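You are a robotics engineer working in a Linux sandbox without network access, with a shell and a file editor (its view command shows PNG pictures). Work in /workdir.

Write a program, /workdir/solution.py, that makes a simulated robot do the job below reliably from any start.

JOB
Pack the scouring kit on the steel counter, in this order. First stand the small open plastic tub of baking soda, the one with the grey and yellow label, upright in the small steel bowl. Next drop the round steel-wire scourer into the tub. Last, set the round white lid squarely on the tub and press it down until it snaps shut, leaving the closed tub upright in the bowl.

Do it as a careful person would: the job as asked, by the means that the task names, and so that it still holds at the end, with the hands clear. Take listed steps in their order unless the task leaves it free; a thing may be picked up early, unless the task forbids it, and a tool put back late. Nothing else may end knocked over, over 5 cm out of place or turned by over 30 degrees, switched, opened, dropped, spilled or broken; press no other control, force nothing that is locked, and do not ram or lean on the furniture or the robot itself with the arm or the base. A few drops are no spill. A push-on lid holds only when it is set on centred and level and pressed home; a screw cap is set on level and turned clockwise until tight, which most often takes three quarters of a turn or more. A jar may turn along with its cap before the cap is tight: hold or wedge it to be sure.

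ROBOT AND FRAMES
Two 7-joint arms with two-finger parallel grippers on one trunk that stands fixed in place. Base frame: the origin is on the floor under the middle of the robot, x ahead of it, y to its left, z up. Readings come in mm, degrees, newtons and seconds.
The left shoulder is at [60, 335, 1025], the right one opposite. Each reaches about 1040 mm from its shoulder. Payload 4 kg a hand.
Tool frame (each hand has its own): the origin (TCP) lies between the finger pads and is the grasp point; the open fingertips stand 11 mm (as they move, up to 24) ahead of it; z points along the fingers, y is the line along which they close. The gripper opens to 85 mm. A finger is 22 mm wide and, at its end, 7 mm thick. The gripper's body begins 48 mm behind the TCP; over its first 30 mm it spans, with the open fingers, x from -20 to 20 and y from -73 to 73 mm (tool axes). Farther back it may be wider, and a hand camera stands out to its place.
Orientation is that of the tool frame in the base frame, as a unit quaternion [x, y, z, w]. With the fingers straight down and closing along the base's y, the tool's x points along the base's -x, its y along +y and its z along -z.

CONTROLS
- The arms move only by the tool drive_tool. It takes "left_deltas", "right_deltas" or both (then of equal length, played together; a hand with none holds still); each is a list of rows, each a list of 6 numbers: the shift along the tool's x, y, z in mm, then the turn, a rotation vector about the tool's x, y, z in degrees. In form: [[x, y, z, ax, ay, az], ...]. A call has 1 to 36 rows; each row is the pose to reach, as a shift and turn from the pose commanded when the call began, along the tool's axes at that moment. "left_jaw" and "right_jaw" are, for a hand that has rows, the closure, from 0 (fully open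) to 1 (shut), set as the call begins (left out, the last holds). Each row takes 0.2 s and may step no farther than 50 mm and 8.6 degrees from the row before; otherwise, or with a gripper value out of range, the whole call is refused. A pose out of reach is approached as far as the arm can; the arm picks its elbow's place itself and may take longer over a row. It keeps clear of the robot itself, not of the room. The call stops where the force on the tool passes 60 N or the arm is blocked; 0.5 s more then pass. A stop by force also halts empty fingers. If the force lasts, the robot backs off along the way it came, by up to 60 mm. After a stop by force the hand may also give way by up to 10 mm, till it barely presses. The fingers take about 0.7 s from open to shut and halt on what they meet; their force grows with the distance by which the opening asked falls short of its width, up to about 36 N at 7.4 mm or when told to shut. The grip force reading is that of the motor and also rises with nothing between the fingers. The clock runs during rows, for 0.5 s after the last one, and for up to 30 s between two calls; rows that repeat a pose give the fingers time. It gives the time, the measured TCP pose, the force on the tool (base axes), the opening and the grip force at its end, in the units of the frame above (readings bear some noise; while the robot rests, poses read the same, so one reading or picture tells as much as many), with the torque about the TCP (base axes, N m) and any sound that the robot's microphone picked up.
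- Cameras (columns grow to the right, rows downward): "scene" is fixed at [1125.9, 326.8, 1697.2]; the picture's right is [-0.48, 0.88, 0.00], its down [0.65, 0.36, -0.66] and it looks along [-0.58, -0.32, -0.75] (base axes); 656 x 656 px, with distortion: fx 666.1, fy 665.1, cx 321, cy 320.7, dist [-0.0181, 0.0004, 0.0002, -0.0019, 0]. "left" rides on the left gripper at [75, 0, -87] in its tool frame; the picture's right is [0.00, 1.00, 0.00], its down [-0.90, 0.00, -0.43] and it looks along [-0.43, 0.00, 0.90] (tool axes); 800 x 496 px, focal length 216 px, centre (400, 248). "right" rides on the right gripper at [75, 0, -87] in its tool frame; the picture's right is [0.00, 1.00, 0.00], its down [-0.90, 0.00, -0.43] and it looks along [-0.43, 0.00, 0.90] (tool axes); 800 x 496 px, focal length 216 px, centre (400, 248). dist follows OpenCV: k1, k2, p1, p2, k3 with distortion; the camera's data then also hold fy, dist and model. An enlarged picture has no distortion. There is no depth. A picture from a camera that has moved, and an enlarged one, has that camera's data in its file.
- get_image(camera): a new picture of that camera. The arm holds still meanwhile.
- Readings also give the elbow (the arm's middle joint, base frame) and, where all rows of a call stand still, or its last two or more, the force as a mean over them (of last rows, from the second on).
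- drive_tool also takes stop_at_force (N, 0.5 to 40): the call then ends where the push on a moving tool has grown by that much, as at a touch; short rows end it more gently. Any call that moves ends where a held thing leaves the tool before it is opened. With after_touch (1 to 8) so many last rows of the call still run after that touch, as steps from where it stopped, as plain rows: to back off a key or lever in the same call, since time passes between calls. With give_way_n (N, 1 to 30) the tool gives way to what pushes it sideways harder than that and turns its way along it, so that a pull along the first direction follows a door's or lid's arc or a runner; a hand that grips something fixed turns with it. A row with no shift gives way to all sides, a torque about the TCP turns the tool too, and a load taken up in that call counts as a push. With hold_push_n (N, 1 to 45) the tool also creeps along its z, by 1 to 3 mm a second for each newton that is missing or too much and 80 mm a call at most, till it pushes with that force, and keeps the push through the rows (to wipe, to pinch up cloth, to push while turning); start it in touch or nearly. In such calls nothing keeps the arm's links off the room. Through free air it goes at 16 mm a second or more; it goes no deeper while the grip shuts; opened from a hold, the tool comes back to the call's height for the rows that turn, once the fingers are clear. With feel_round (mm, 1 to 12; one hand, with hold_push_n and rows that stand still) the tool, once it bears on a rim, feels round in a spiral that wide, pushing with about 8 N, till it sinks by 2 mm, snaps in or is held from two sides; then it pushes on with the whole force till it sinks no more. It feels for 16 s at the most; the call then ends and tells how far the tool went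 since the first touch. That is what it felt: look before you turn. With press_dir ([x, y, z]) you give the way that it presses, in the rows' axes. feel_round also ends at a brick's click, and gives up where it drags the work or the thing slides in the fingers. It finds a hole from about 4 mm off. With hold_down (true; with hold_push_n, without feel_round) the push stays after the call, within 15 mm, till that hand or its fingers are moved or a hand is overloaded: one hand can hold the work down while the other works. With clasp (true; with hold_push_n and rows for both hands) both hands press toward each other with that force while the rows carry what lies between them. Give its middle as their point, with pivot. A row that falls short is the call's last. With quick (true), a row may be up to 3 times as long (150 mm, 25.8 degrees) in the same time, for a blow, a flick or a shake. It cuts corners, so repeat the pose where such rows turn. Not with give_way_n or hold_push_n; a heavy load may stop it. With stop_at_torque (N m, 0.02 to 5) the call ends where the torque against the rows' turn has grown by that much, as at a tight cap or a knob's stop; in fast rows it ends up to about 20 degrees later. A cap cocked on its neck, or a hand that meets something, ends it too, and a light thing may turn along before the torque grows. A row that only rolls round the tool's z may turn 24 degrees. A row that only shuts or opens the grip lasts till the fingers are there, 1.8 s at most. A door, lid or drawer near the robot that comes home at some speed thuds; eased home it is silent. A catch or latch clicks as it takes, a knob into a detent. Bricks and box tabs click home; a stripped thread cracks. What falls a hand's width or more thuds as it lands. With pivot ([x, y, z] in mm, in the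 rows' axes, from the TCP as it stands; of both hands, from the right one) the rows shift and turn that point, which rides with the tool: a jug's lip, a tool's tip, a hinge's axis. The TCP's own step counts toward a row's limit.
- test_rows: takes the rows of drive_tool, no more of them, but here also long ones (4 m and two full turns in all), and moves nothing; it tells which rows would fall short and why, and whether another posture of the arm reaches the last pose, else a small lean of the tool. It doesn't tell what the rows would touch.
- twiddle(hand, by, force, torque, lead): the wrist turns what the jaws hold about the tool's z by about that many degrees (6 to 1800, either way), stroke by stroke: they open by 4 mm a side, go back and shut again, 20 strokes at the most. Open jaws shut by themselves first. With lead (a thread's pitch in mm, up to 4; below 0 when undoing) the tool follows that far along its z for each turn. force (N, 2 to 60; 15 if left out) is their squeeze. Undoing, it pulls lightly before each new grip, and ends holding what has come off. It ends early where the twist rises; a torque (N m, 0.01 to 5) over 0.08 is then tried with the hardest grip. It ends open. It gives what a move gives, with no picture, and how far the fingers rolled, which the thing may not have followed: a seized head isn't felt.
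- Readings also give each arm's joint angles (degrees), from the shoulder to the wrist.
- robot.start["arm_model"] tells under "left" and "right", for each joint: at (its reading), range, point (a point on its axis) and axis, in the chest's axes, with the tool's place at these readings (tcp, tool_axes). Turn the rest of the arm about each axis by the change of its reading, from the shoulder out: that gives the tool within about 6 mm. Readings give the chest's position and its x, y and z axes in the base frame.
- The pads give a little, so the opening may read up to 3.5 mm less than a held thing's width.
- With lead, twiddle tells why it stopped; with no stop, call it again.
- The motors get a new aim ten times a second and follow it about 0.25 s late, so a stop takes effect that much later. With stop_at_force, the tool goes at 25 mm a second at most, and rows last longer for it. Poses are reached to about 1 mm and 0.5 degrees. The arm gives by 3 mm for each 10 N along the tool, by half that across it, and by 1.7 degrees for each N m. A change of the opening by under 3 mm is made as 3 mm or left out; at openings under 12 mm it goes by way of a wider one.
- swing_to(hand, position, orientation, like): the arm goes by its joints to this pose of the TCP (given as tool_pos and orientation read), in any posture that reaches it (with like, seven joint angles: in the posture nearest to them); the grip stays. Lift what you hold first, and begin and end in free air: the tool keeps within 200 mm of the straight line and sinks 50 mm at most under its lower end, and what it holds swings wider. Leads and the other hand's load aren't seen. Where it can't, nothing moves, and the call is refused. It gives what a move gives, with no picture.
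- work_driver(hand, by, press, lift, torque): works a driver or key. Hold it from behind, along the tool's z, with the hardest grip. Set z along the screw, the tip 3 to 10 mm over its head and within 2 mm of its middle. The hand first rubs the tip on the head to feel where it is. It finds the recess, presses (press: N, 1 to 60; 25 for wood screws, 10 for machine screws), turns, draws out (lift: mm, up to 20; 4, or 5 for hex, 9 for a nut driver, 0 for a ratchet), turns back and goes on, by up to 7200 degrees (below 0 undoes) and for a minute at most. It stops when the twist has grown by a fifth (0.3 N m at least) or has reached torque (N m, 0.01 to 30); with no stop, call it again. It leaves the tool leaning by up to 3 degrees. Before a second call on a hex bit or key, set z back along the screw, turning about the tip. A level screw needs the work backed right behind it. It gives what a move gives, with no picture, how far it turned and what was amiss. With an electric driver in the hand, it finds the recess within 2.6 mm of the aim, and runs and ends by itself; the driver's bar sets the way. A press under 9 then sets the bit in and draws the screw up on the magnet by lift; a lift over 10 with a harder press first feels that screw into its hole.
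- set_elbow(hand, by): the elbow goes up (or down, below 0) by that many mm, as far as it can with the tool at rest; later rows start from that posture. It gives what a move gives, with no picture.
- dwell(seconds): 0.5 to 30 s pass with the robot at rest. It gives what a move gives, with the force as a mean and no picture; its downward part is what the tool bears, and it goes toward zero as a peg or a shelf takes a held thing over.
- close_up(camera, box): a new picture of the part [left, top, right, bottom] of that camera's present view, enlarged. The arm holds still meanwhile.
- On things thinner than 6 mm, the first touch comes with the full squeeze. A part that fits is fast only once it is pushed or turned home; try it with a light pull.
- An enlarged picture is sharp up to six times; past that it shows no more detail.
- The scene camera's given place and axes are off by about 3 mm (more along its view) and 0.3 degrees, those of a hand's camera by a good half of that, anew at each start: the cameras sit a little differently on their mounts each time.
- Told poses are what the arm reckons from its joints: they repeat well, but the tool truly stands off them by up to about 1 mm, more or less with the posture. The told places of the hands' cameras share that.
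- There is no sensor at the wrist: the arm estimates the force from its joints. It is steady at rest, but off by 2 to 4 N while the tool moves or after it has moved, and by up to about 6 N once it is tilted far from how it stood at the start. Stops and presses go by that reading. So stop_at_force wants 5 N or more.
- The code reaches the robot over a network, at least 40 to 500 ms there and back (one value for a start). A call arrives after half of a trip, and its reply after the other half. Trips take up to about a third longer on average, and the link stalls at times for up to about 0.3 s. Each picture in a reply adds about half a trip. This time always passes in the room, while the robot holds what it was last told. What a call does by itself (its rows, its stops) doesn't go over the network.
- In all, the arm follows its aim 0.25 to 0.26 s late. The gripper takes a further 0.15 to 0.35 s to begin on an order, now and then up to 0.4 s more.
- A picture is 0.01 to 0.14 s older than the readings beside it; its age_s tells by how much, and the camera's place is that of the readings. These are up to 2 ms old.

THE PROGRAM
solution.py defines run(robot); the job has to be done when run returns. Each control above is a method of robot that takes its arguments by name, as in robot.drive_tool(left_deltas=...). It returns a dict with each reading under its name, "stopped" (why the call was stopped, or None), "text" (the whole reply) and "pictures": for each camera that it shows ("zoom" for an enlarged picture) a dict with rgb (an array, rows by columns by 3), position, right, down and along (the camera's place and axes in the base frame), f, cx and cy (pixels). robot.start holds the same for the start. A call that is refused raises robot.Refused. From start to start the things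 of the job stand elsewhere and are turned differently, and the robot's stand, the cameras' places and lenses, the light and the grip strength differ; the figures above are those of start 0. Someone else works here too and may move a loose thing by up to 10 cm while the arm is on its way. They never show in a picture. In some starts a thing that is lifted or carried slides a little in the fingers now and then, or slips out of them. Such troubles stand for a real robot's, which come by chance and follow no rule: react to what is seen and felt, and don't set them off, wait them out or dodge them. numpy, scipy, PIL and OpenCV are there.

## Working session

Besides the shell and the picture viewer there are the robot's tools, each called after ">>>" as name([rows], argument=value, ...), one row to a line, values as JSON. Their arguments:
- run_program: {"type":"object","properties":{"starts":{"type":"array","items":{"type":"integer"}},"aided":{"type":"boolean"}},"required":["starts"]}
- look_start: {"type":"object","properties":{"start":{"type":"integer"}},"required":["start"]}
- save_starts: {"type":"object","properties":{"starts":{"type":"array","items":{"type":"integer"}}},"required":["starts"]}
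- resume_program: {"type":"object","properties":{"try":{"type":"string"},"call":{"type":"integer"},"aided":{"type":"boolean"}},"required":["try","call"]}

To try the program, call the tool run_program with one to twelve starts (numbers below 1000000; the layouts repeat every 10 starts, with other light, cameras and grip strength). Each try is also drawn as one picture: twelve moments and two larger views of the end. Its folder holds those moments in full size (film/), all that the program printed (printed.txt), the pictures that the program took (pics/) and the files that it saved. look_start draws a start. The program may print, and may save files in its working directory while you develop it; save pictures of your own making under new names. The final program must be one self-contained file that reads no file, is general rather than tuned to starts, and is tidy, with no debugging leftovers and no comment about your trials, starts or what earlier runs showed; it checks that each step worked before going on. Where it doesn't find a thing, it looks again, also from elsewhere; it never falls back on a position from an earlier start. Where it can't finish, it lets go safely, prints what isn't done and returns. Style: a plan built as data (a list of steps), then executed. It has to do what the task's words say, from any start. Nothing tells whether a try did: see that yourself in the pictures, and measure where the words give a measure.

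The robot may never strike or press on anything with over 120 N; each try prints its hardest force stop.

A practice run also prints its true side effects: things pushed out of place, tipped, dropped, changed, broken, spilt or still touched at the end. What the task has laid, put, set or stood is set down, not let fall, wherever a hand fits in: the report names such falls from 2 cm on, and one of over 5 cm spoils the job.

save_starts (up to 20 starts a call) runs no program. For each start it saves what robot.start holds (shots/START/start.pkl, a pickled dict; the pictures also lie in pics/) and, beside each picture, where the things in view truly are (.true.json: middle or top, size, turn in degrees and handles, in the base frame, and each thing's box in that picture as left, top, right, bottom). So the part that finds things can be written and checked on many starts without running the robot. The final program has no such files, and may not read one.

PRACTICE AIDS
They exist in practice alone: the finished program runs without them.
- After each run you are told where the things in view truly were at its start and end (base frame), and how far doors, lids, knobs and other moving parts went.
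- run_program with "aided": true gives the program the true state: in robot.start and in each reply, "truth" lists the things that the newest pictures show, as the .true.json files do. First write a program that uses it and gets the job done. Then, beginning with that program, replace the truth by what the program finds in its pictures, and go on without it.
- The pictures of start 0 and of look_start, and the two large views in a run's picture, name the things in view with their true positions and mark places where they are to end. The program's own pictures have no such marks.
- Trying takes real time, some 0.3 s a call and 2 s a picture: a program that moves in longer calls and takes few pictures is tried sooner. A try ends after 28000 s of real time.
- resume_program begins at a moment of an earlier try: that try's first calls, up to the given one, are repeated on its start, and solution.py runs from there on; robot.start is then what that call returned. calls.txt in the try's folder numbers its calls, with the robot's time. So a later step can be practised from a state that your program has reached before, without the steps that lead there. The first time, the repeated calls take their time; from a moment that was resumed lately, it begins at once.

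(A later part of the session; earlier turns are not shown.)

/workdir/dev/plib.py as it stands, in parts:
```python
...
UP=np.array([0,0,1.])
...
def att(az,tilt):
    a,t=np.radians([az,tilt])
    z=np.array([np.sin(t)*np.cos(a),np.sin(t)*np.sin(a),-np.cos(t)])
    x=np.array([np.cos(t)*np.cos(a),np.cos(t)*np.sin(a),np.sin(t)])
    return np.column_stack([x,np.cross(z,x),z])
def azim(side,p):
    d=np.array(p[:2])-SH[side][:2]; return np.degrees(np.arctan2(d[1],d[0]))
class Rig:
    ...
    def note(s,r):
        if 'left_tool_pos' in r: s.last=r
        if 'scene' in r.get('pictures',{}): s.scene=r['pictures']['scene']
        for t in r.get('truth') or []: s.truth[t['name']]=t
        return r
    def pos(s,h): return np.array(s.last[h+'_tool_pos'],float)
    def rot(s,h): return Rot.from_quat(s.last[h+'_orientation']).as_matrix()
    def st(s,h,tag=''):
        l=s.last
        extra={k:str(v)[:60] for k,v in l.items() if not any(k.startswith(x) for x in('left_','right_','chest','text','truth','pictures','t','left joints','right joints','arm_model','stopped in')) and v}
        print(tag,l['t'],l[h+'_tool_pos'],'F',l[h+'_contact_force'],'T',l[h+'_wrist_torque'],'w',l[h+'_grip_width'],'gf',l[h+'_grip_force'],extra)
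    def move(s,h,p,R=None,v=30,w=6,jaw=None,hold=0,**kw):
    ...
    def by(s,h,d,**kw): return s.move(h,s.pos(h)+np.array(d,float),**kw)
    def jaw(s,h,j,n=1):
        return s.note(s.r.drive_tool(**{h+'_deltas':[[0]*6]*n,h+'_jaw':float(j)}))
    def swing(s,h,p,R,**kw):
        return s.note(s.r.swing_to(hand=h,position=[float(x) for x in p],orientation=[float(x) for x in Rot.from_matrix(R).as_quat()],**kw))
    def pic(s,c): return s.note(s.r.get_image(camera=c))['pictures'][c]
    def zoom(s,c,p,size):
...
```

View /workdir/v.png

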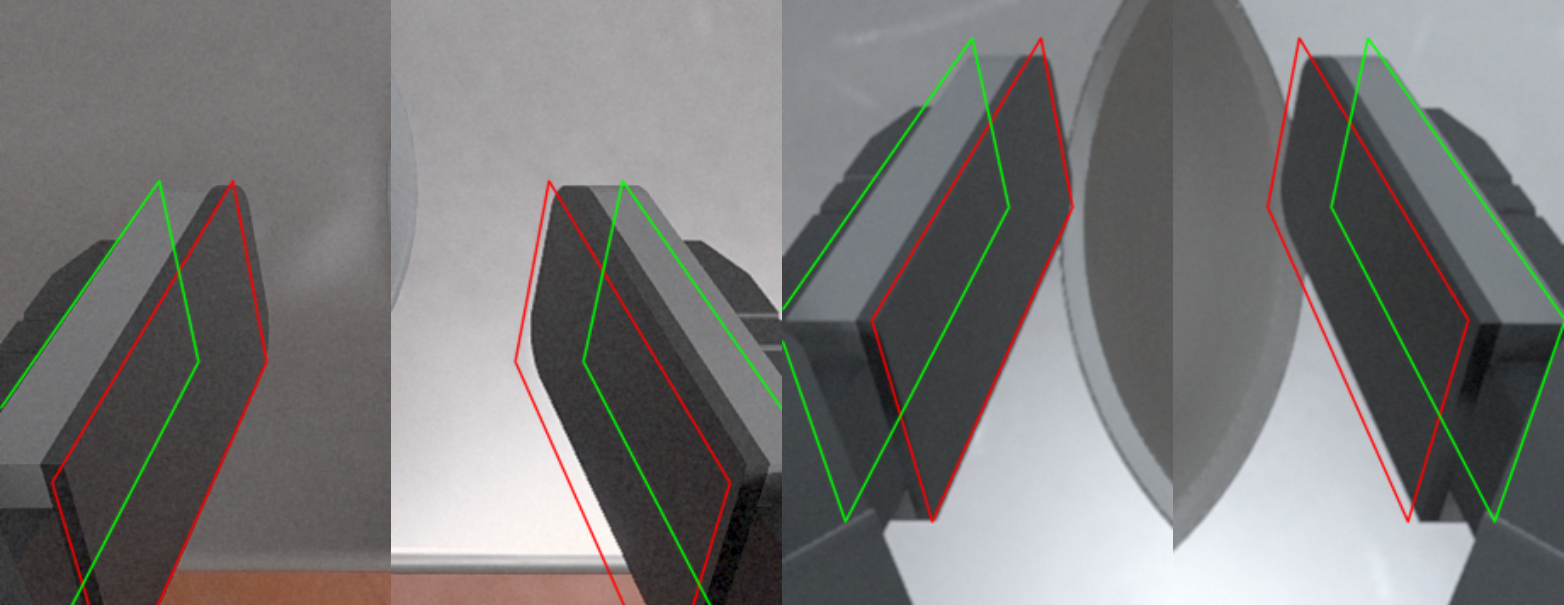

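```bash
cd /workdir; ls; ls dev runs; echo ------; cat dev/a_head.py; echo ------; cat dev/b_vision.py
```

```text
dev
m0.png
m1.png
pics
runs
shots
solution.py
start0
v.png
v2.png
dev:
a_head.py
b_vision.py
mont.py
p1.py
p10.py
p2.py
p3.py
p4.py
p5.py
p6.py
p7.py
p8.py
p9.py
plib.py
t1.py
t2.py
t3.py

runs:
002_start16
003_start0
004_start0
005_start0
006_start0
007_start0
008_start0
009_start0
010_start0
011_start0
012_start0
013_start0
014_start0
014_start1
015_start0
015_start1
015_start2
015_start3
015_start4
015_start5
015_start6
015_start7
015_start8
015_start9
------
"""Pack the scouring kit: tub into the bowl, scourer into the tub, lid snapped on.

Lengths are in mm, angles in degrees, all places in the robot's base frame.
"""
from dataclasses import dataclass, field
from itertools import product

import cv2
import numpy as np
from scipy.ndimage import gaussian_filter1d
from scipy.optimize import least_squares
from scipy.spatial.transform import Rotation

UP = np.array([0.0, 0.0, 1.0])
FLAT = np.array([1.0, 1.0, 0.0])
HANDS = ("left", "right")


# --------------------------------------------------------------------------- the things

@dataclass(frozen=True)
class Ring:
    """A circle that shows on a thing, `drop` below its top."""
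    radius: float
    drop: float
    look: str    # "line": bright line, "fall": darker outside, "edge": any step, "tan": tan inside


@dataclass(frozen=True)
class Shape:
    radius: float
    height: float
    rings: tuple = ()


SHAPES = {
    "tub": Shape(43.0, 85.5, (Ring(42.3, 0.2, "line"),)),
    "bowl": Shape(71.5, 69.0, (Ring(70.5, 0.8, "edge"),)),
    "lid": Shape(47.0, 9.6, (Ring(32.0, 2.0, "fall"),)),
    "scourer": Shape(37.0, 35.0),
}


@dataclass
class Thing:
    """Where a thing is: the middle of its top and the direction of its axis."""
    kind: str
    top: np.ndarray
    axis: np.ndarray = field(default_factory=UP.copy)
    support: float = 0.0

    @property
    def foot(self):
        return self.top - SHAPES[self.kind].height * self.axis

    @property
    def lean(self):
        return angle(self.axis, UP)


# --------------------------------------------------------------------------- geometry

def unit(vector):
    return vector / np.linalg.norm(vector, axis=-1, keepdims=True)


def angle(a, b):
    return float(np.degrees(np.arccos(np.clip(unit(a) @ unit(b), -1, 1))))


def apart(a, b):
    """Level distance between two points."""
    return float(np.linalg.norm((a - b)[:2]))


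def heading(azimuth):
    return np.array([np.cos(np.radians(azimuth)), np.sin(np.radians(azimuth)), 0.0])


def attitude(azimuth, tilt):
    """Tool axes: fingers leaning `tilt` from straight down towards `azimuth`, camera on top."""
    sin, cos = np.sin(np.radians(tilt)), np.cos(np.radians(tilt))
    x, z = cos * heading(azimuth) + sin * UP, sin * heading(azimuth) - cos * UP
    return np.column_stack([x, np.cross(z, x), z])


def turn_onto(a, b):
    """The smallest rotation that takes direction a to direction b."""
    return Rotation.align_vectors([b], [a])[0].as_matrix()


def spokes(axis, count):
    """Unit vectors spread evenly round an axis."""
    phi = np.linspace(0, 2 * np.pi, count, endpoint=False)
    return np.column_stack([np.cos(phi), np.sin(phi), 0 * phi]) @ turn_onto(UP, axis).T

------

# --------------------------------------------------------------------------- pictures

class View:
    """A picture with its camera; reads brightness and colour at points of the room."""

    def __init__(self, picture):
        self.eye = np.array(picture["position"], float)
        self.axes = np.array([picture["right"], picture["down"], picture["along"]], float)
        self.focal = np.array([picture["f"], picture.get("fy", picture["f"])], float)
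        self.middle = np.array([picture["cx"], picture["cy"]], float)
        self.dist = picture.get("dist", np.zeros(5))
        logs = np.log(picture["rgb"].astype(np.float32) + 12)
        self.size = np.array(logs.shape[1::-1])
        self.bright = logs.mean(axis=2)
        self.tan = (logs[..., 0] + logs[..., 1]) / 2 - logs[..., 2] - abs(logs[..., 0] - logs[..., 1])

    def pixels(self, points):
        local = (points - self.eye) @ self.axes.T
        x, y = np.moveaxis(local[..., :2] / np.maximum(local[..., 2:], 1.0), -1, 0)
        k1, k2, p1, p2, _ = self.dist
        r2 = np.minimum(x * x + y * y, 4.0)
        radial = 1 + k1 * r2 + k2 * r2 * r2
        bent = np.stack([x * radial + 2 * p1 * x * y + p2 * (r2 + 2 * x * x),
                         y * radial + 2 * p2 * x * y + p1 * (r2 + 2 * y * y)], axis=-1)
        return bent * self.focal + self.middle

    def grain(self, point):
        """The width that a pixel has at a point."""
        return max((point - self.eye) @ self.axes[2], 1.0) / self.focal[0]

    def read(self, image, points):
        """Values of an image at a grid of points; NaN outside the picture."""
        where = np.clip(self.pixels(points) - 0.5, -9, 9999).astype(np.float32)
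        return cv2.remap(image, where, None, cv2.INTER_LINEAR, borderValue=np.nan)


def level_grid(xs, ys, z):
    return np.stack(np.broadcast_arrays(xs[:, None], ys[None, :], z), axis=-1)


def filtered(image, kernel):
    return cv2.filter2D(image.astype(np.float32), -1, (kernel / np.abs(kernel).sum()).astype(np.float32))


def polar(radius, cell):
    """Distance and direction of each cell of a square kernel."""
    steps = np.arange(-int(radius / cell) - 3, int(radius / cell) + 4) * cell
    x, y = np.meshgrid(steps, steps, indexing="ij")
    return np.hypot(x, y), np.arctan2(y, x)


def circle_map(image, radius, cell, bright_inside):
    """For each cell, how well the image's edges follow a circle round it (1 at best)."""
    image = cv2.GaussianBlur(image, (0, 0), 0.7)
    slope = np.nan_to_num(np.gradient(image, axis=0) + 1j * np.gradient(image, axis=1))
    slope /= np.hypot(abs(slope), 0.015)
    r, phi = polar(radius, cell)
    band = np.exp(-0.5 * ((r - radius) / (0.6 * cell)) ** 2)
    slope, phi = (-slope, phi) if bright_inside else (slope ** 2, 2 * phi)
    return 2 / np.pi * (filtered(slope.real, band * np.cos(phi)) + filtered(slope.imag, band * np.sin(phi)))


def likeness(view, kind, xs, ys, ground):
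    """For each place of a grid, how much the view looks as if the thing stood there."""
    shape, cell = SHAPES[kind], xs[1] - xs[0]
    if kind == "scourer":
        image = view.read(view.bright, level_grid(xs, ys, ground + 0.55 * shape.height))
        r, _ = polar(shape.radius + 20, cell)
        rough = np.minimum(np.nan_to_num(np.hypot(*np.gradient(image))), 0.2) / 0.2
        inner = filtered(rough, (r > 12) & (r < shape.radius - 3))
        outer = filtered(rough, (r > shape.radius + 8) & (r < shape.radius + 20))
        return 0.6 * (inner - outer) + 0.5 * circle_map(-image, shape.radius, cell, True)
    ring = shape.rings[0]
    grid = level_grid(xs, ys, ground + shape.height - ring.drop)
    image = view.read(view.bright, grid)
    score = circle_map(image, ring.radius, cell, ring.look == "fall")
    if kind == "tub":
        r, _ = polar(shape.radius, cell)
        tan = np.nan_to_num(view.read(view.tan, grid)) > np.median(view.tan) + 0.15
        score *= 0.4 + np.minimum(3 * filtered(tan, r < shape.radius - 3), 0.6)
    return score


def candidates(views, kind, ground, cell=2.5, count=3):
    """The likeliest places of a thing that stands at the given height, best first."""
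    xs, ys = np.arange(250, 1150, cell), np.arange(-750, 750, cell)
    maps = [cv2.dilate(likeness(view, kind, xs, ys, ground), np.ones((3, 3))) for view in views]
    score = cv2.GaussianBlur(np.sum(np.maximum(maps, 0) ** 2, axis=0), (0, 0), 1.0)
    found = []
    for _ in range(count):
        i, j = np.unravel_index(score.argmax(), score.shape)
        found.append(Thing(kind, np.array([xs[i], ys[j], ground + SHAPES[kind].height]), support=score[i, j]))
        score[np.hypot(xs[:, None] - xs[i], ys[None, :] - ys[j]) < 25] = 0
    return found


def counter_height(views):
    """The height at which the round things line up best in all views."""
    def agreement(z):
        return sum(candidates(views, kind, z, count=1)[0].support for kind in ("tub", "bowl", "lid"))
    rough = max(np.arange(700.0, 921.0, 10.0), key=agreement)
    return max(rough + np.arange(-6.0, 6.1, 3.0), key=agreement)


def trace(view, thing, ring, reach, count=120):
    """Sight lines to the points of a ring that show within `reach` of where it is expected."""
    centre = thing.top - ring.drop * thing.axis
    step = max(0.6 * view.grain(centre), 0.1)
    offsets = np.arange(-int((1.5 * reach + 3) / step), int((1.5 * reach + 3) / step) + 1) * step
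    fine = spokes(thing.axis, 5 * count)
    points = centre + (ring.radius + offsets)[None, :, None] * fine[:, None, :]
    profiles = view.read(view.tan if ring.look == "tan" else view.bright, points).reshape(count, 5, -1).mean(axis=1)
    width = max(1.8, 0.35 / step)
    order = 2 if ring.look == "line" else 1
    response = -np.nan_to_num(gaussian_filter1d(profiles, width, order=order, mode="nearest")) * width ** order
    response = abs(response) if ring.look == "edge" else np.maximum(response, 0)
    floor = 0.004 + 2 * np.percentile(response, 60, axis=1, keepdims=True)
    votes = response / (response + 2 * floor)

    shifts = np.linspace(-reach, reach, 2 * int(min(reach / (width * step), 14)) + 3)
    trials = np.array(list(product(shifts, shifts, shifts[abs(shifts) <= reach / 3])))
    phi = (np.arange(count) + 0.4) * 2 * np.pi / count
    paths = trials @ np.array([np.cos(phi), np.sin(phi), np.ones(count)]) / step + len(offsets) // 2
    paths = np.clip(np.round(paths).astype(int), 1, len(offsets) - 2)
    rows = np.arange(count)
    path = paths[votes[rows, paths].sum(axis=1).argmax()]

    near = abs(np.arange(len(offsets)) - path[:, None]) <= 1.2 * width + (shifts[1] - shifts[0]) / step / 2
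    peak = np.clip((response * near).argmax(axis=1), 1, len(offsets) - 2)
    before, at, after = (response[rows, peak + k] for k in (-1, 0, 1))
    good = (at > floor[:, 0]) & (at > before) & (at >= after)
    radii = ring.radius + offsets[peak] + step * (after - before) / np.maximum(2 * (2 * at - before - after), 1e-9)
    return (centre + radii[:, None] * fine[2::5] - view.eye)[good]


def fit_rings(views, guess, reach=6.0, rise=8.0, lean=0.05):
    """Refine a round thing's pose; `rise` and `lean` tell how far its height and axis may be off."""
    def posed(p):
        return Thing(guess.kind, p[:3].copy(), unit(np.append(p[3:], 1.0)))

    def misses(p):
        thing, parts = posed(p), []
        for view, ring, sights in traced:
            centre = thing.top - ring.drop * thing.axis
            hits = view.eye + sights * ((centre - view.eye) @ thing.axis / (sights @ thing.axis))[:, None]
            parts.append((np.linalg.norm(hits - centre, axis=1) - ring.radius) / tolerance(view))
        return np.concatenate(parts)

    def tolerance(view):
        return (0.5 if guess.kind == "bowl" else 0.12) + 0.5 * view.grain(guess.top)

    def soft(p):
        m = misses(p)
        return np.concatenate([m / np.sqrt(1 + m * m / 2), (p[2:] - start[2:]) / slack])

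    start = np.append(guess.top, guess.axis[:2] / guess.axis[2])
    slack = np.array([rise, np.radians(lean), np.radians(lean)])
    pose = start
    for span in (reach, min(reach, 2.5), 1.0):
        traced = [(view, ring, trace(view, posed(pose), ring, span))
                  for view in views for ring in SHAPES[guess.kind].rings]
        pose = least_squares(soft, pose, x_scale=[1, 1, 1, 0.02, 0.02]).x
    found = posed(pose)
    found.support = float(np.sum(abs(misses(pose)) < 1.5) / (120 * len(traced)))
    return found


def fit_scourer(view, guess):
    """Centre a guess on the patch of wiry texture; support is how much of the scourer it fills."""
    shape, cell = SHAPES["scourer"], 0.5
    span = np.arange(-75, 75.1, cell)
    grid = level_grid(guess.top[0] + span, guess.top[1] + span, guess.top[2] - 0.45 * shape.height)
    image = view.read(view.bright, grid)
    detail = np.nan_to_num(cv2.GaussianBlur(image, (0, 0), 1.0) - cv2.GaussianBlur(image, (0, 0), 2.5))
    wiry = cv2.morphologyEx((abs(detail) > 0.035).astype(np.uint8), cv2.MORPH_CLOSE, np.ones((7, 7)))
    wiry = cv2.morphologyEx(wiry, cv2.MORPH_OPEN, np.ones((9, 9)))
    r, _ = polar(shape.radius + 10, cell)
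    fill = filtered(wiry, (r > 14) & (r < shape.radius))
    score = fill - 0.7 * filtered(wiry, (r > shape.radius) & (r < shape.radius + 10))
    i, j = np.unravel_index(score.argmax(), score.shape)
    return Thing("scourer", np.append(grid[i, j, :2], guess.top[2]), support=float(score[i, j]))
```

```bash
cd /workdir; cat dev/plib.py; echo -----; cat dev/p10.py; echo -----; cat dev/t1.py; echo ----; cat dev/t3.py; cat dev/mont.py; nproc
```

```text
import numpy as np, json, time
from scipy.spatial.transform import Rotation as Rot
np.set_printoptions(precision=1, suppress=True, linewidth=150)
UP=np.array([0,0,1.])
SH={'left':np.array([60,335,1025.]),'right':np.array([60,-335,1025.])}
def att(az,tilt):
    a,t=np.radians([az,tilt])
    z=np.array([np.sin(t)*np.cos(a),np.sin(t)*np.sin(a),-np.cos(t)])
    x=np.array([np.cos(t)*np.cos(a),np.cos(t)*np.sin(a),np.sin(t)])
    return np.column_stack([x,np.cross(z,x),z])
def azim(side,p):
    d=np.array(p[:2])-SH[side][:2]; return np.degrees(np.arctan2(d[1],d[0]))
class Rig:
    def __init__(s,robot): s.r=robot; s.last=robot.start; s.truth={}; s.note(robot.start)
    def note(s,r):
        if 'left_tool_pos' in r: s.last=r
        if 'scene' in r.get('pictures',{}): s.scene=r['pictures']['scene']
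        for t in r.get('truth') or []: s.truth[t['name']]=t
        return r
    def pos(s,h): return np.array(s.last[h+'_tool_pos'],float)
    def rot(s,h): return Rot.from_quat(s.last[h+'_orientation']).as_matrix()
    def st(s,h,tag=''):
        l=s.last
        extra={k:str(v)[:60] for k,v in l.items() if not any(k.startswith(x) for x in('left_','right_','chest','text','truth','pictures','t','left joints','right joints','arm_model','stopped in')) and v}
        print(tag,l['t'],l[h+'_tool_pos'],'F',l[h+'_contact_force'],'T',l[h+'_wrist_torque'],'w',l[h+'_grip_width'],'gf',l[h+'_grip_force'],extra)
    def move(s,h,p,R=None,v=30,w=6,jaw=None,hold=0,**kw):
        p=np.array(p,float)
        while True:
            p0,R0=s.pos(h),s.rot(h)
            d=R0.T@(p-p0); rv=np.zeros(3) if R is None else Rot.from_matrix(R0.T@R).as_rotvec(degrees=True)
            n=max(1,int(np.ceil(max(np.linalg.norm(d)/v,np.linalg.norm(rv)/w))))
            rows=[list(np.r_[d,rv]*(i+1)/n) for i in range(min(n,36-hold))]
            rows+=[rows[-1]]*hold
            a={h+'_deltas':[[float(x) for x in r] for r in rows]}
            if jaw is not None: a[h+'_jaw']=float(jaw)
            r=s.note(s.r.drive_tool(**a,**kw))
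            if n<=36-hold or r['stopped']: return r
    def by(s,h,d,**kw): return s.move(h,s.pos(h)+np.array(d,float),**kw)
    def jaw(s,h,j,n=1):
        return s.note(s.r.drive_tool(**{h+'_deltas':[[0]*6]*n,h+'_jaw':float(j)}))
    def swing(s,h,p,R,**kw):
        return s.note(s.r.swing_to(hand=h,position=[float(x) for x in p],orientation=[float(x) for x in Rot.from_matrix(R).as_quat()],**kw))
    def pic(s,c): return s.note(s.r.get_image(camera=c))['pictures'][c]
    def zoom(s,c,p,size):
        if c=='scene':
            P=s.scene; pos,ax,f,cx,cy,W,H=P['position'],np.array([P['right'],P['down'],P['along']]),P['f'],P['cx'],P['cy'],656,656
        else:
            R=s.rot(c); pos=s.pos(c)+R@[75,0,-87]; ax=np.array([R@[0,1,0],R@[-.903,0,-.43],R@[-.43,0,.903]]); f,cx,cy,W,H=215.7,400,248,800,496
        q=ax@(np.array(p)-pos); u,v=cx+f*q[0]/q[2],cy+f*q[1]/q[2]; hh=f*size/2/q[2]; hw=hh*W/H
        u=np.clip(u,hw,W-hw);v=np.clip(v,hh,H-hh)
        box=[max(0,u-hw),max(0,v-hh),min(W,u+hw),min(H,v+hh)]
        return s.note(s.r.close_up(camera=c,box=[int(b) for b in box]))['pictures']['zoom']
-----
import pickle
def run(robot):
    g=Rig(robot); out={'survey':{},'zoom':[],'near':[]}
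    rows={}
    for h,s in (('left',1),('right',-1)):
        p0,R0=g.pos(h),g.rot(h); p=np.array([400,300*s,1150.]); R=att(0,30)
        m=robot.start['arm_model'][h]; sg=-np.sign(m['at'][6]*np.dot(m['axis'][6],np.array(m['tool_axes'])[:,2]))
        Rz=lambda a:Rot.from_rotvec([0,0,a],degrees=True)
        rest=(Rot.from_matrix(R0.T@R)*Rz(-180*sg)).as_rotvec()
        rows[h+'_deltas']=[[float(x) for x in np.r_[R0.T@(p-p0)*min(1,2*k),(Rot.from_rotvec(rest*k)*Rz(180*sg*k)).as_rotvec(degrees=True)]] for k in np.linspace(0,1,25)[1:]]
    for part in (0,1):
        if part==0: r=g.note(robot.drive_tool(**{k:v[:18] for k,v in rows.items()}))
        else:
            g.move('left',[400,300,1150],att(0,30)); g.move('right',[400,-300,1150],att(0,30))
    print(g.last['left_joint angles'],g.last['right_joint angles'],g.pos('left'),g.pos('right'))
    for c in ('left','right','scene'): out['survey'][c]=g.pic(c)
    T={k:np.array(v['centre']) for k,v in g.truth.items() if k in('lid','baking soda tub','small steel bowl','steel scourer')}
    if 'lid' not in T: T['lid']=np.array([690,270,809.]); print('no lid')
    out['truth']=T
    for k,p in T.items():
        out['zoom'].append((k,g.zoom('left' if p[1]>0 else 'right',p,200)))
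    pickle.dump(out,open('data.pkl','wb'))
-----
import pickle,time,sys
exec(open('dev/a_head.py').read()+open('dev/b_vision.py').read())
np.set_printoptions(precision=1,suppress=True,linewidth=170)
N={'baking soda tub':'tub','small steel bowl':'bowl','steel scourer':'scourer','lid':'lid'}
for i in range(10):
    D=pickle.load(open(f'runs/015_start{i}/data.pkl','rb'))
    V=[View(D['survey'][c]) for c in ('left','right','scene')]
    t=time.time(); z=counter_height(V) if len(sys.argv)>1 else 804; print(i,'z',z,round(time.time()-t,1))
    for n,Z in sorted(D['zoom'],key=lambda a:a[0]):
        k=N[n]; c=candidates(V,k,z); tr=D['truth'][n]
        f=fit_scourer(View(Z),c[0]) if k=='scourer' else fit_rings([View(Z)],c[0])
        # wrong-class scores
        w=[]
        for n2,Z2 in D['zoom']:
            if n2!=n:
                g=Thing(k,np.append(D['truth'][n2][:2],c[0].top[2])); w.append((fit_scourer(View(Z2),g) if k=='scourer' else fit_rings([View(Z2)],g)).support)
        print(f'  {k:8}',(c[0].top-tr)[:2],np.round([x.support for x in c],2).tolist(),'fit',(f.top-tr)[:2],round(f.foot[2]-804,1),round(f.support,2),'wrong',round(max(w),2))
----
import json,sys
from PIL import Image
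exec(open('dev/a_head.py').read()+open('dev/b_vision.py').read())
def load(f):
    P=json.load(open(f[:-4]+'.json')); P['rgb']=np.array(Image.open(f).convert('RGB')); return P
out=[]
for f in ['runs/003_start0/pics/039_zoom.png','runs/011_start0/pics/047_zoom.png']:
    P=load(f); V=View(P)
    a,d=V.axes[2],V.axes[1]; x=-.9028*d-.4302*a; z=.9028*a-.4302*d; R=np.column_stack([x,V.axes[0],z]); p=V.eye-R@[75,0,-87]
    im=np.clip((P['rgb']/255.)**0.6*255,0,255).astype(np.uint8).copy()
    for s in(1,-1):
        for y in (42.5,49.5):
            q=V.pixels(p+np.array([[11,s*y,-26],[11,s*y,11],[-11,s*y,11],[-11,s*y,-26]])@R.T)
            cv2.polylines(im,[(q*16-8).astype(np.int32)],True,(255,0,0) if y<43 else (0,255,0),1,cv2.LINE_AA,4)
    out.append(np.hstack([cv2.resize(im[140:,:230],None,fx=1.7,fy=1.7),cv2.resize(im[140:,-230:],None,fx=1.7,fy=1.7)]))
cv2.imwrite('v.png',np.hstack(out)[...,::-1])
import sys,glob,numpy as np
from PIL import Image, ImageDraw
def mont(fs,out='v.png',cols=3,w=600):
    ims=[]
    for f in fs:
        im=Image.open(f).convert('RGB') if isinstance(f,str) else Image.fromarray(f)
        im=im.resize((w,int(im.height*w/im.width)),Image.LANCZOS)
        if isinstance(f,str): ImageDraw.Draw(im).text((3,3),f[-28:],fill=(255,255,0))
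        ims.append(im)
    rows=[ims[i:i+cols] for i in range(0,len(ims),cols)]
    H=sum(max(i.height for i in r) for r in rows)
    M=Image.new('RGB',(cols*w,H)); y=0
    for r in rows:
        for k,i in enumerate(r): M.paste(i,(k*w,y))
        y+=max(i.height for i in r)
    M.save(out)
if __name__=='__main__':
    mont(sys.argv[3:],cols=int(sys.argv[1]),w=int(sys.argv[2]))
2
```

View /workdir/start0/pics/000_scene.png

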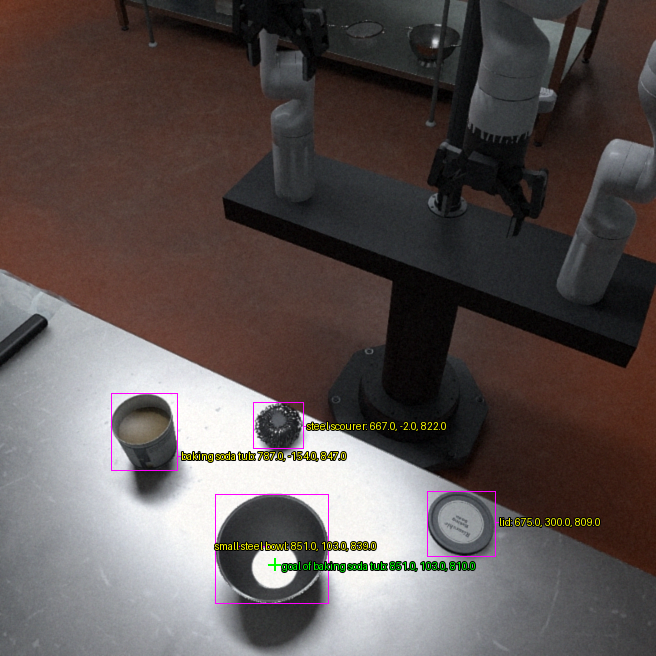

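```bash
cd /workdir; for p in 6 7 8; do echo "--- p$p"; cat dev/p$p.py; done; cat runs/012_start0/printed.txt | cut -c1-220 | head -50; ls runs/012_start0/pics
```

```text
--- p6
def run(robot):
    g=Rig(robot); h='right'
    def T(n):
        t=g.truth[n]; return np.array(t['centre'])
    def show(n):
        print('    ',{k:v for k,v in g.truth[n].items() if k not in('box','name')})
    TUB,BOWL,SC='baking soda tub','small steel bowl','steel scourer'
    g.pic(h); g.pic('scene')
    R2=att(azim(h,T(BOWL)),42)
    for w in (48,):
        g.jaw(h,1-w/85); g.st(h,f'w{w}'); show(SC)
    g.by(h,[0,0,120],v=15); g.st(h); show(SC); g.pic(h); g.zoom('scene',T(SC),150)
    rel=g.rot(h).T@(T(SC)-g.pos(h)); t=T(TUB)
    g.move(h,np.r_[t[:2],940]-R2@rel,R2,v=20); g.st(h,'over')
    g.move(h,np.r_[t[:2],880]-R2@rel,R2,v=2,stop_at_force=5); g.st(h,'touch'); show(SC); show(TUB); g.pic(h); g.zoom('scene',T(TUB),180)
    g.by(h,[0,0,3]); g.jaw(h,1-72/85); g.st(h,'open'); show(SC); show(TUB)
    g.by(h,[0,0,60],v=10); g.pic(h); g.zoom('scene',T(TUB),180); show(SC); show(TUB)
--- p7
def run(robot):
    g=Rig(robot); h='right'
    def T(n):
        t=g.truth[n]; return np.array(t['centre'])
    def show(n):
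        print('    ',{k:v for k,v in g.truth[n].items() if k not in('box','name','corners','size')})
    TUB,BOWL,SC='baking soda tub','small steel bowl','steel scourer'
    g.pic(h); g.pic('scene')
    R2=att(azim(h,T(BOWL)),42)
    g.jaw(h,0); g.by(h,[0,0,8])
    g.jaw(h,1-52/85); g.st(h); show(SC)
    g.by(h,[0,0,120],v=15); g.st(h); show(SC)
    rel=g.rot(h).T@(T(SC)-g.pos(h)); t=T(TUB)
    g.move(h,np.r_[t[:2],940]-R2@rel,R2,v=20); g.st(h,'over')
    g.move(h,np.r_[g.pos(h)[:2],898+25],R2,v=4,stop_at_force=5); g.st(h,'low'); show(SC); show(TUB)
    g.jaw(h,0); g.st(h,'open'); show(SC); show(TUB)
    g.by(h,[0,0,40],v=10); g.pic(h); g.zoom(h,T(TUB)+[0,0,42],130); g.zoom('scene',T(TUB),180); show(SC); show(TUB)
    g.jaw(h,1)
    g.move(h,np.r_[t[:2],940],R2); 
    for z in (925,920,915,910,905):
        g.move(h,np.r_[t[:2],z],R2,v=2,stop_at_force=12); g.st(h,'press'); show(SC)
    g.by(h,[0,0,40],v=10); show(SC); show(TUB)
    g.swing(h,[450,-250,1100],att(0,20))
--- p8
def run(robot):
    g=Rig(robot); h='left'
    def T(n):
        t=g.truth[n]; return np.array(t['centre'])
    def show(n):
        print('    ',n[-4:],{k:v for k,v in g.truth[n].items() if k not in('box','name','corners','size')})
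    TUB,BOWL,SC='baking soda tub','small steel bowl','steel scourer'
    g.pic('scene'); L=T('lid')
    R=att(0,65); z=804+14.6+1.5
    g.swing(h,[L[0]-40,L[1],900],R); g.pic(h)
    for k in range(3):
        L=T('lid')
        g.move(h,[L[0]-32,L[1],z+15],R,jaw=0); g.move(h,[L[0]-32,L[1],z],R,v=5); g.move(h,[L[0]-21,L[1],z],R,v=2)
        g.jaw(h,1-76/85,3); g.st(h,'grip')
        if g.last[h+'_grip_width']>84: break
    g.by(h,[0,0,130],v=15); show('lid'); rel=g.rot(h).T@(T('lid')-g.pos(h)); t=T(TUB)
    R2=att(-15,65)
    g.move(h,np.r_[t[:2],930]-R2@rel,R2,v=15); g.pic(h); g.pic('scene'); g.zoom('scene',T(TUB),180); show('lid'); show(TUB)
    g.by(h,np.r_[(t-T('lid'))[:2]+[0,2],0]); show('lid')
    g.by(h,[0,0,-36],v=1.5,stop_at_force=5); g.st(h,'touch'); show('lid'); show(TUB); g.pic(h); g.zoom('scene',T(TUB),180)
    g.jaw(h,0); g.st(h,'open'); show('lid')
    g.by(h,-g.rot(h)[:,2]*20); g.by(h,[0,0,40]); show('lid'); g.pic(h); g.zoom('scene',T(TUB),180)
    R3=att(-15,30); L=T('lid'); g.jaw(h,1)
    tip=R3@[-11,0,24.5]
    g.move(h,L+[0,0,20]-tip,R3)
    for F in (5,10,15,20,30,40):
        g.by(h,[0,0,-25],v=1,stop_at_force=F); g.st(h,f'press{F}'); show('lid')
        g.by(h,[0,0,8])
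    print(g.last['text'][-300:])
    g.by(h,[0,0,60]); g.zoom('scene',T(TUB),180); show('lid'); show(TUB); show(BOWL)
grip 88.6 [653.6, 299.9, 820.8] F [-0.3, 1.1, 0.4] T [0.39, -0.06, 0.05] w 76.6 gf 0.0 {}
grip 94.5 [674.4, 300.7, 821.5] F [-1.4, -0.2, 0.1] T [0.39, -0.38, 0.22] w 81.8 gf 20.8 {}
grip 100.5 [684.2, 300.1, 819.9] F [-0.8, 0.5, -1.1] T [0.4, -0.09, 0.06] w 85.1 gf 34.1 {}
     lid {'centre': [710.0, 299.0, 939.0], 'yaw': -83.0, 'tilt': 0, 'foot_top_z': [934.0, 944.0]}
     lid {'centre': [851.0, 103.0, 930.0], 'yaw': -98.0, 'tilt': 0, 'foot_top_z': [925.0, 935.0]}
      tub {'centre': [851.0, 103.0, 853.0], 'yaw': -47.0, 'tilt': 3, 'foot_top_z': [808.0, 898.0]}
     lid {'centre': [851.0, 105.0, 930.0], 'yaw': -98.0, 'tilt': 0, 'foot_top_z': [924.0, 935.0]}
touch 113.4 [826.1, 111.6, 911.0] F [1.0, 0.4, -0.8] T [0.5, 0.01, 0.08] w 85.1 gf 34.4 {'stopped': 'stopped in row 23 (left hand): the force on the tool changed'}
     lid {'centre': [851.0, 105.0, 900.0], 'yaw': -98.0, 'tilt': 0, 'foot_top_z': [895.0, 905.0]}
      tub {'centre': [851.0, 103.0, 853.0], 'yaw': -47.0, 'tilt': 3, 'foot_top_z': [808.0, 898.0]}
open 115.1 [826.1, 111.6, 911.0] F [1.0, 0.5, -1.3] T [0.52, 0.0, 0.08] w 85.1 gf 0.0 {}
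     lid {'centre': [851.0, 105.0, 899.0], 'yaw': -98.0, 'tilt': 2, 'foot_top_z': [892.0, 905.0]}
     lid {'centre': [851.0, 105.0, 899.0], 'yaw': -98.0, 'tilt': 2, 'foot_top_z': [892.0, 905.0]}
press5 126.0 [848.8, 105.9, 929.9] F [0.9, -0.2, 0.9] T [0.28, 0.25, 0.02] w 0.0 gf 25.8 {'stopped': 'stopped in row 20 (left hand): the force on the tool changed'}
     lid {'centre': [851.0, 105.0, 899.0], 'yaw': -98.0, 'tilt': 2, 'foot_top_z': [892.0, 905.0]}
press10 131.6 [849.4, 105.5, 929.6] F [0.0, 0.6, 1.5] T [0.23, 0.26, 0.07] w 0.0 gf 25.9 {'stopped': 'stopped in row 20 (left hand): the force on the tool changed'}
     lid {'centre': [852.0, 105.0, 899.0], 'yaw': -98.0, 'tilt': 2, 'foot_top_z': [892.0, 906.0]}
press15 138.2 [849.7, 105.0, 929.6] F [0.5, -0.2, 1.3] T [0.23, 0.12, 0.16] w 0.0 gf 25.5 {'stopped': 'stopped in row 26 (left hand): the force on the tool changed'}
     lid {'centre': [852.0, 105.0, 899.0], 'yaw': -98.0, 'tilt': 2, 'foot_top_z': [891.0, 906.0]}
press20 144.6 [850.9, 104.8, 928.8] F [-2.7, 1.5, 14.0] T [0.3, 0.19, 0.07] w 0.0 gf 26.2 {}
     lid {'centre': [853.0, 104.0, 898.0], 'yaw': -98.0, 'tilt': 4, 'foot_top_z': [890.0, 907.0]}
press30 151.3 [853.3, 104.4, 928.0] F [-3.8, 1.6, 27.7] T [0.4, 0.08, 0.14] w 0.0 gf 25.9 {}
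     lid {'centre': [856.0, 103.0, 898.0], 'yaw': -97.0, 'tilt': 5, 'foot_top_z': [888.0, 907.0]}
press40 158.2 [856.8, 104.0, 928.5] F [-0.1, -0.8, 2.2] T [0.34, 0.07, 0.21] w 0.0 gf 26.0 {'stopped': 'stopped in row 25 (left hand): the arm was blocked; the comm', 'stops so far': '1'}
     lid {'centre': [859.0, 103.0, 898.0], 'yaw': -97.0, 'tilt': 8, 'foot_top_z': [886.0, 910.0]}
ht_grip_force: 28.3
right_joint angles: [14.7, -2.0, -0.7, 101.9, 5.9, 60.8, -17.2]
right_elbow: [46.8, -339.0, 1445.1]
left joints allow a turn about the tool's z of: [190.0, -200.0]
chest position: [-0.0, -0.0, 1024.8]
chest axes: [[1.0, 0.0, 0.0], [0.0, 1.0, 0.0], [0.0, 0.0, 1.0]]
stops so far: 1
     lid {'centre': [859.0, 103.0, 898.0], 'yaw': -97.0, 'tilt': 8, 'foot_top_z': [886.0, 910.0]}
      tub {'centre': [853.0, 103.0, 853.0], 'yaw': -47.0, 'tilt': 4, 'foot_top_z': [808.0, 898.0]}
     bowl {'centre': [852.0, 103.0, 839.0], 'yaw': -42.0, 'tilt': 0, 'foot_top_z': [804.0, 873.0]}
062_scene.json
062_scene.png
065_left.json
065_left.png
084_left.json
084_left.png
085_scene.json
085_scene.png
086_zoom.json
086_zoom.png
090_left.json
090_left.png
091_zoom.json
091_zoom.png
095_left.json
095_left.png
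096_zoom.json
096_zoom.png
117_zoom.json
117_zoom.png
```

```bash
cd /workdir; cat > dev/p11.py <<'EOF'
def run(robot):
    g=Rig(robot); h='left'
    def T(n):
        t=g.truth[n]; return np.array(t['centre'])
    def show(n):
        print('    ',n[-4:],{k:v for k,v in g.truth[n].items() if k not in('box','name','corners','size')})
    TUB,BOWL,SC='baking soda tub','small steel bowl','steel scourer'
    g.pic('scene'); L=T('lid'); az=-11.25
    R=att(az,60); z=804+16.5; f=np.array([np.cos(np.radians(az)),np.sin(np.radians(az)),0])
    g.swing(h,np.r_[L[:2],1000]-32*f,R,like=[-az,30,0,90,0,50,0]); g.st(h); print(g.last['left_joint angles'])
    for k in range(3):
        g.pic('scene'); L=T('lid'); L[2]=z
        g.move(h,L-32*f+[0,0,15],R,jaw=0); g.move(h,L-32*f,R,v=5); g.move(h,L-22*f,R,v=2)
        g.jaw(h,1-77/85,3); g.st(h,'grip')
        if g.last[h+'_grip_width']>84: break
    g.by(h,[0,0,130],v=15); show('lid'); rel=g.rot(h).T@(T('lid')-g.pos(h)); t=T(TUB); print('rel',rel)
    g.zoom(h,T('lid'),130)
    R2=att(azim(h,t),60)
    g.move(h,np.r_[t[:2],930]-R2@rel,R2,v=15); g.pic(h); g.pic('scene'); show('lid'); show(TUB)
    g.by(h,np.r_[(T(TUB)-T('lid'))[:2],-25]); show('lid'); g.zoom(h,T('lid'),130); g.zoom('scene',T(TUB)+[0,0,40],130)
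    g.by(h,[0,0,-25],v=1,stop_at_force=5); g.st(h,'touch'); show('lid'); show(TUB); g.zoom(h,T('lid'),130); g.zoom('scene',T(TUB)+[0,0,40],130)
    d=[float(x) for x in g.rot(h).T@-UP]
    for F in (8,15,25,40):
        g.note(robot.drive_tool(left_deltas=[[0]*6]*10,hold_push_n=F,press_dir=d)); g.st(h,f'push{F}'); show('lid'); print(g.last['text'][:200].split('\nleft_tool')[0])
    g.zoom(h,T('lid'),130); g.zoom('scene',T(TUB)+[0,0,40],130)
    g.jaw(h,0); g.st(h,'open'); show('lid')
    g.by(h,-g.rot(h)[:,2]*20); g.by(h,[0,0,40]); show('lid'); g.zoom('scene',T(TUB)+[0,0,40],130); show(TUB)
EOF
cat dev/plib.py dev/p11.py > solution.py
```

```text
(no output)
```

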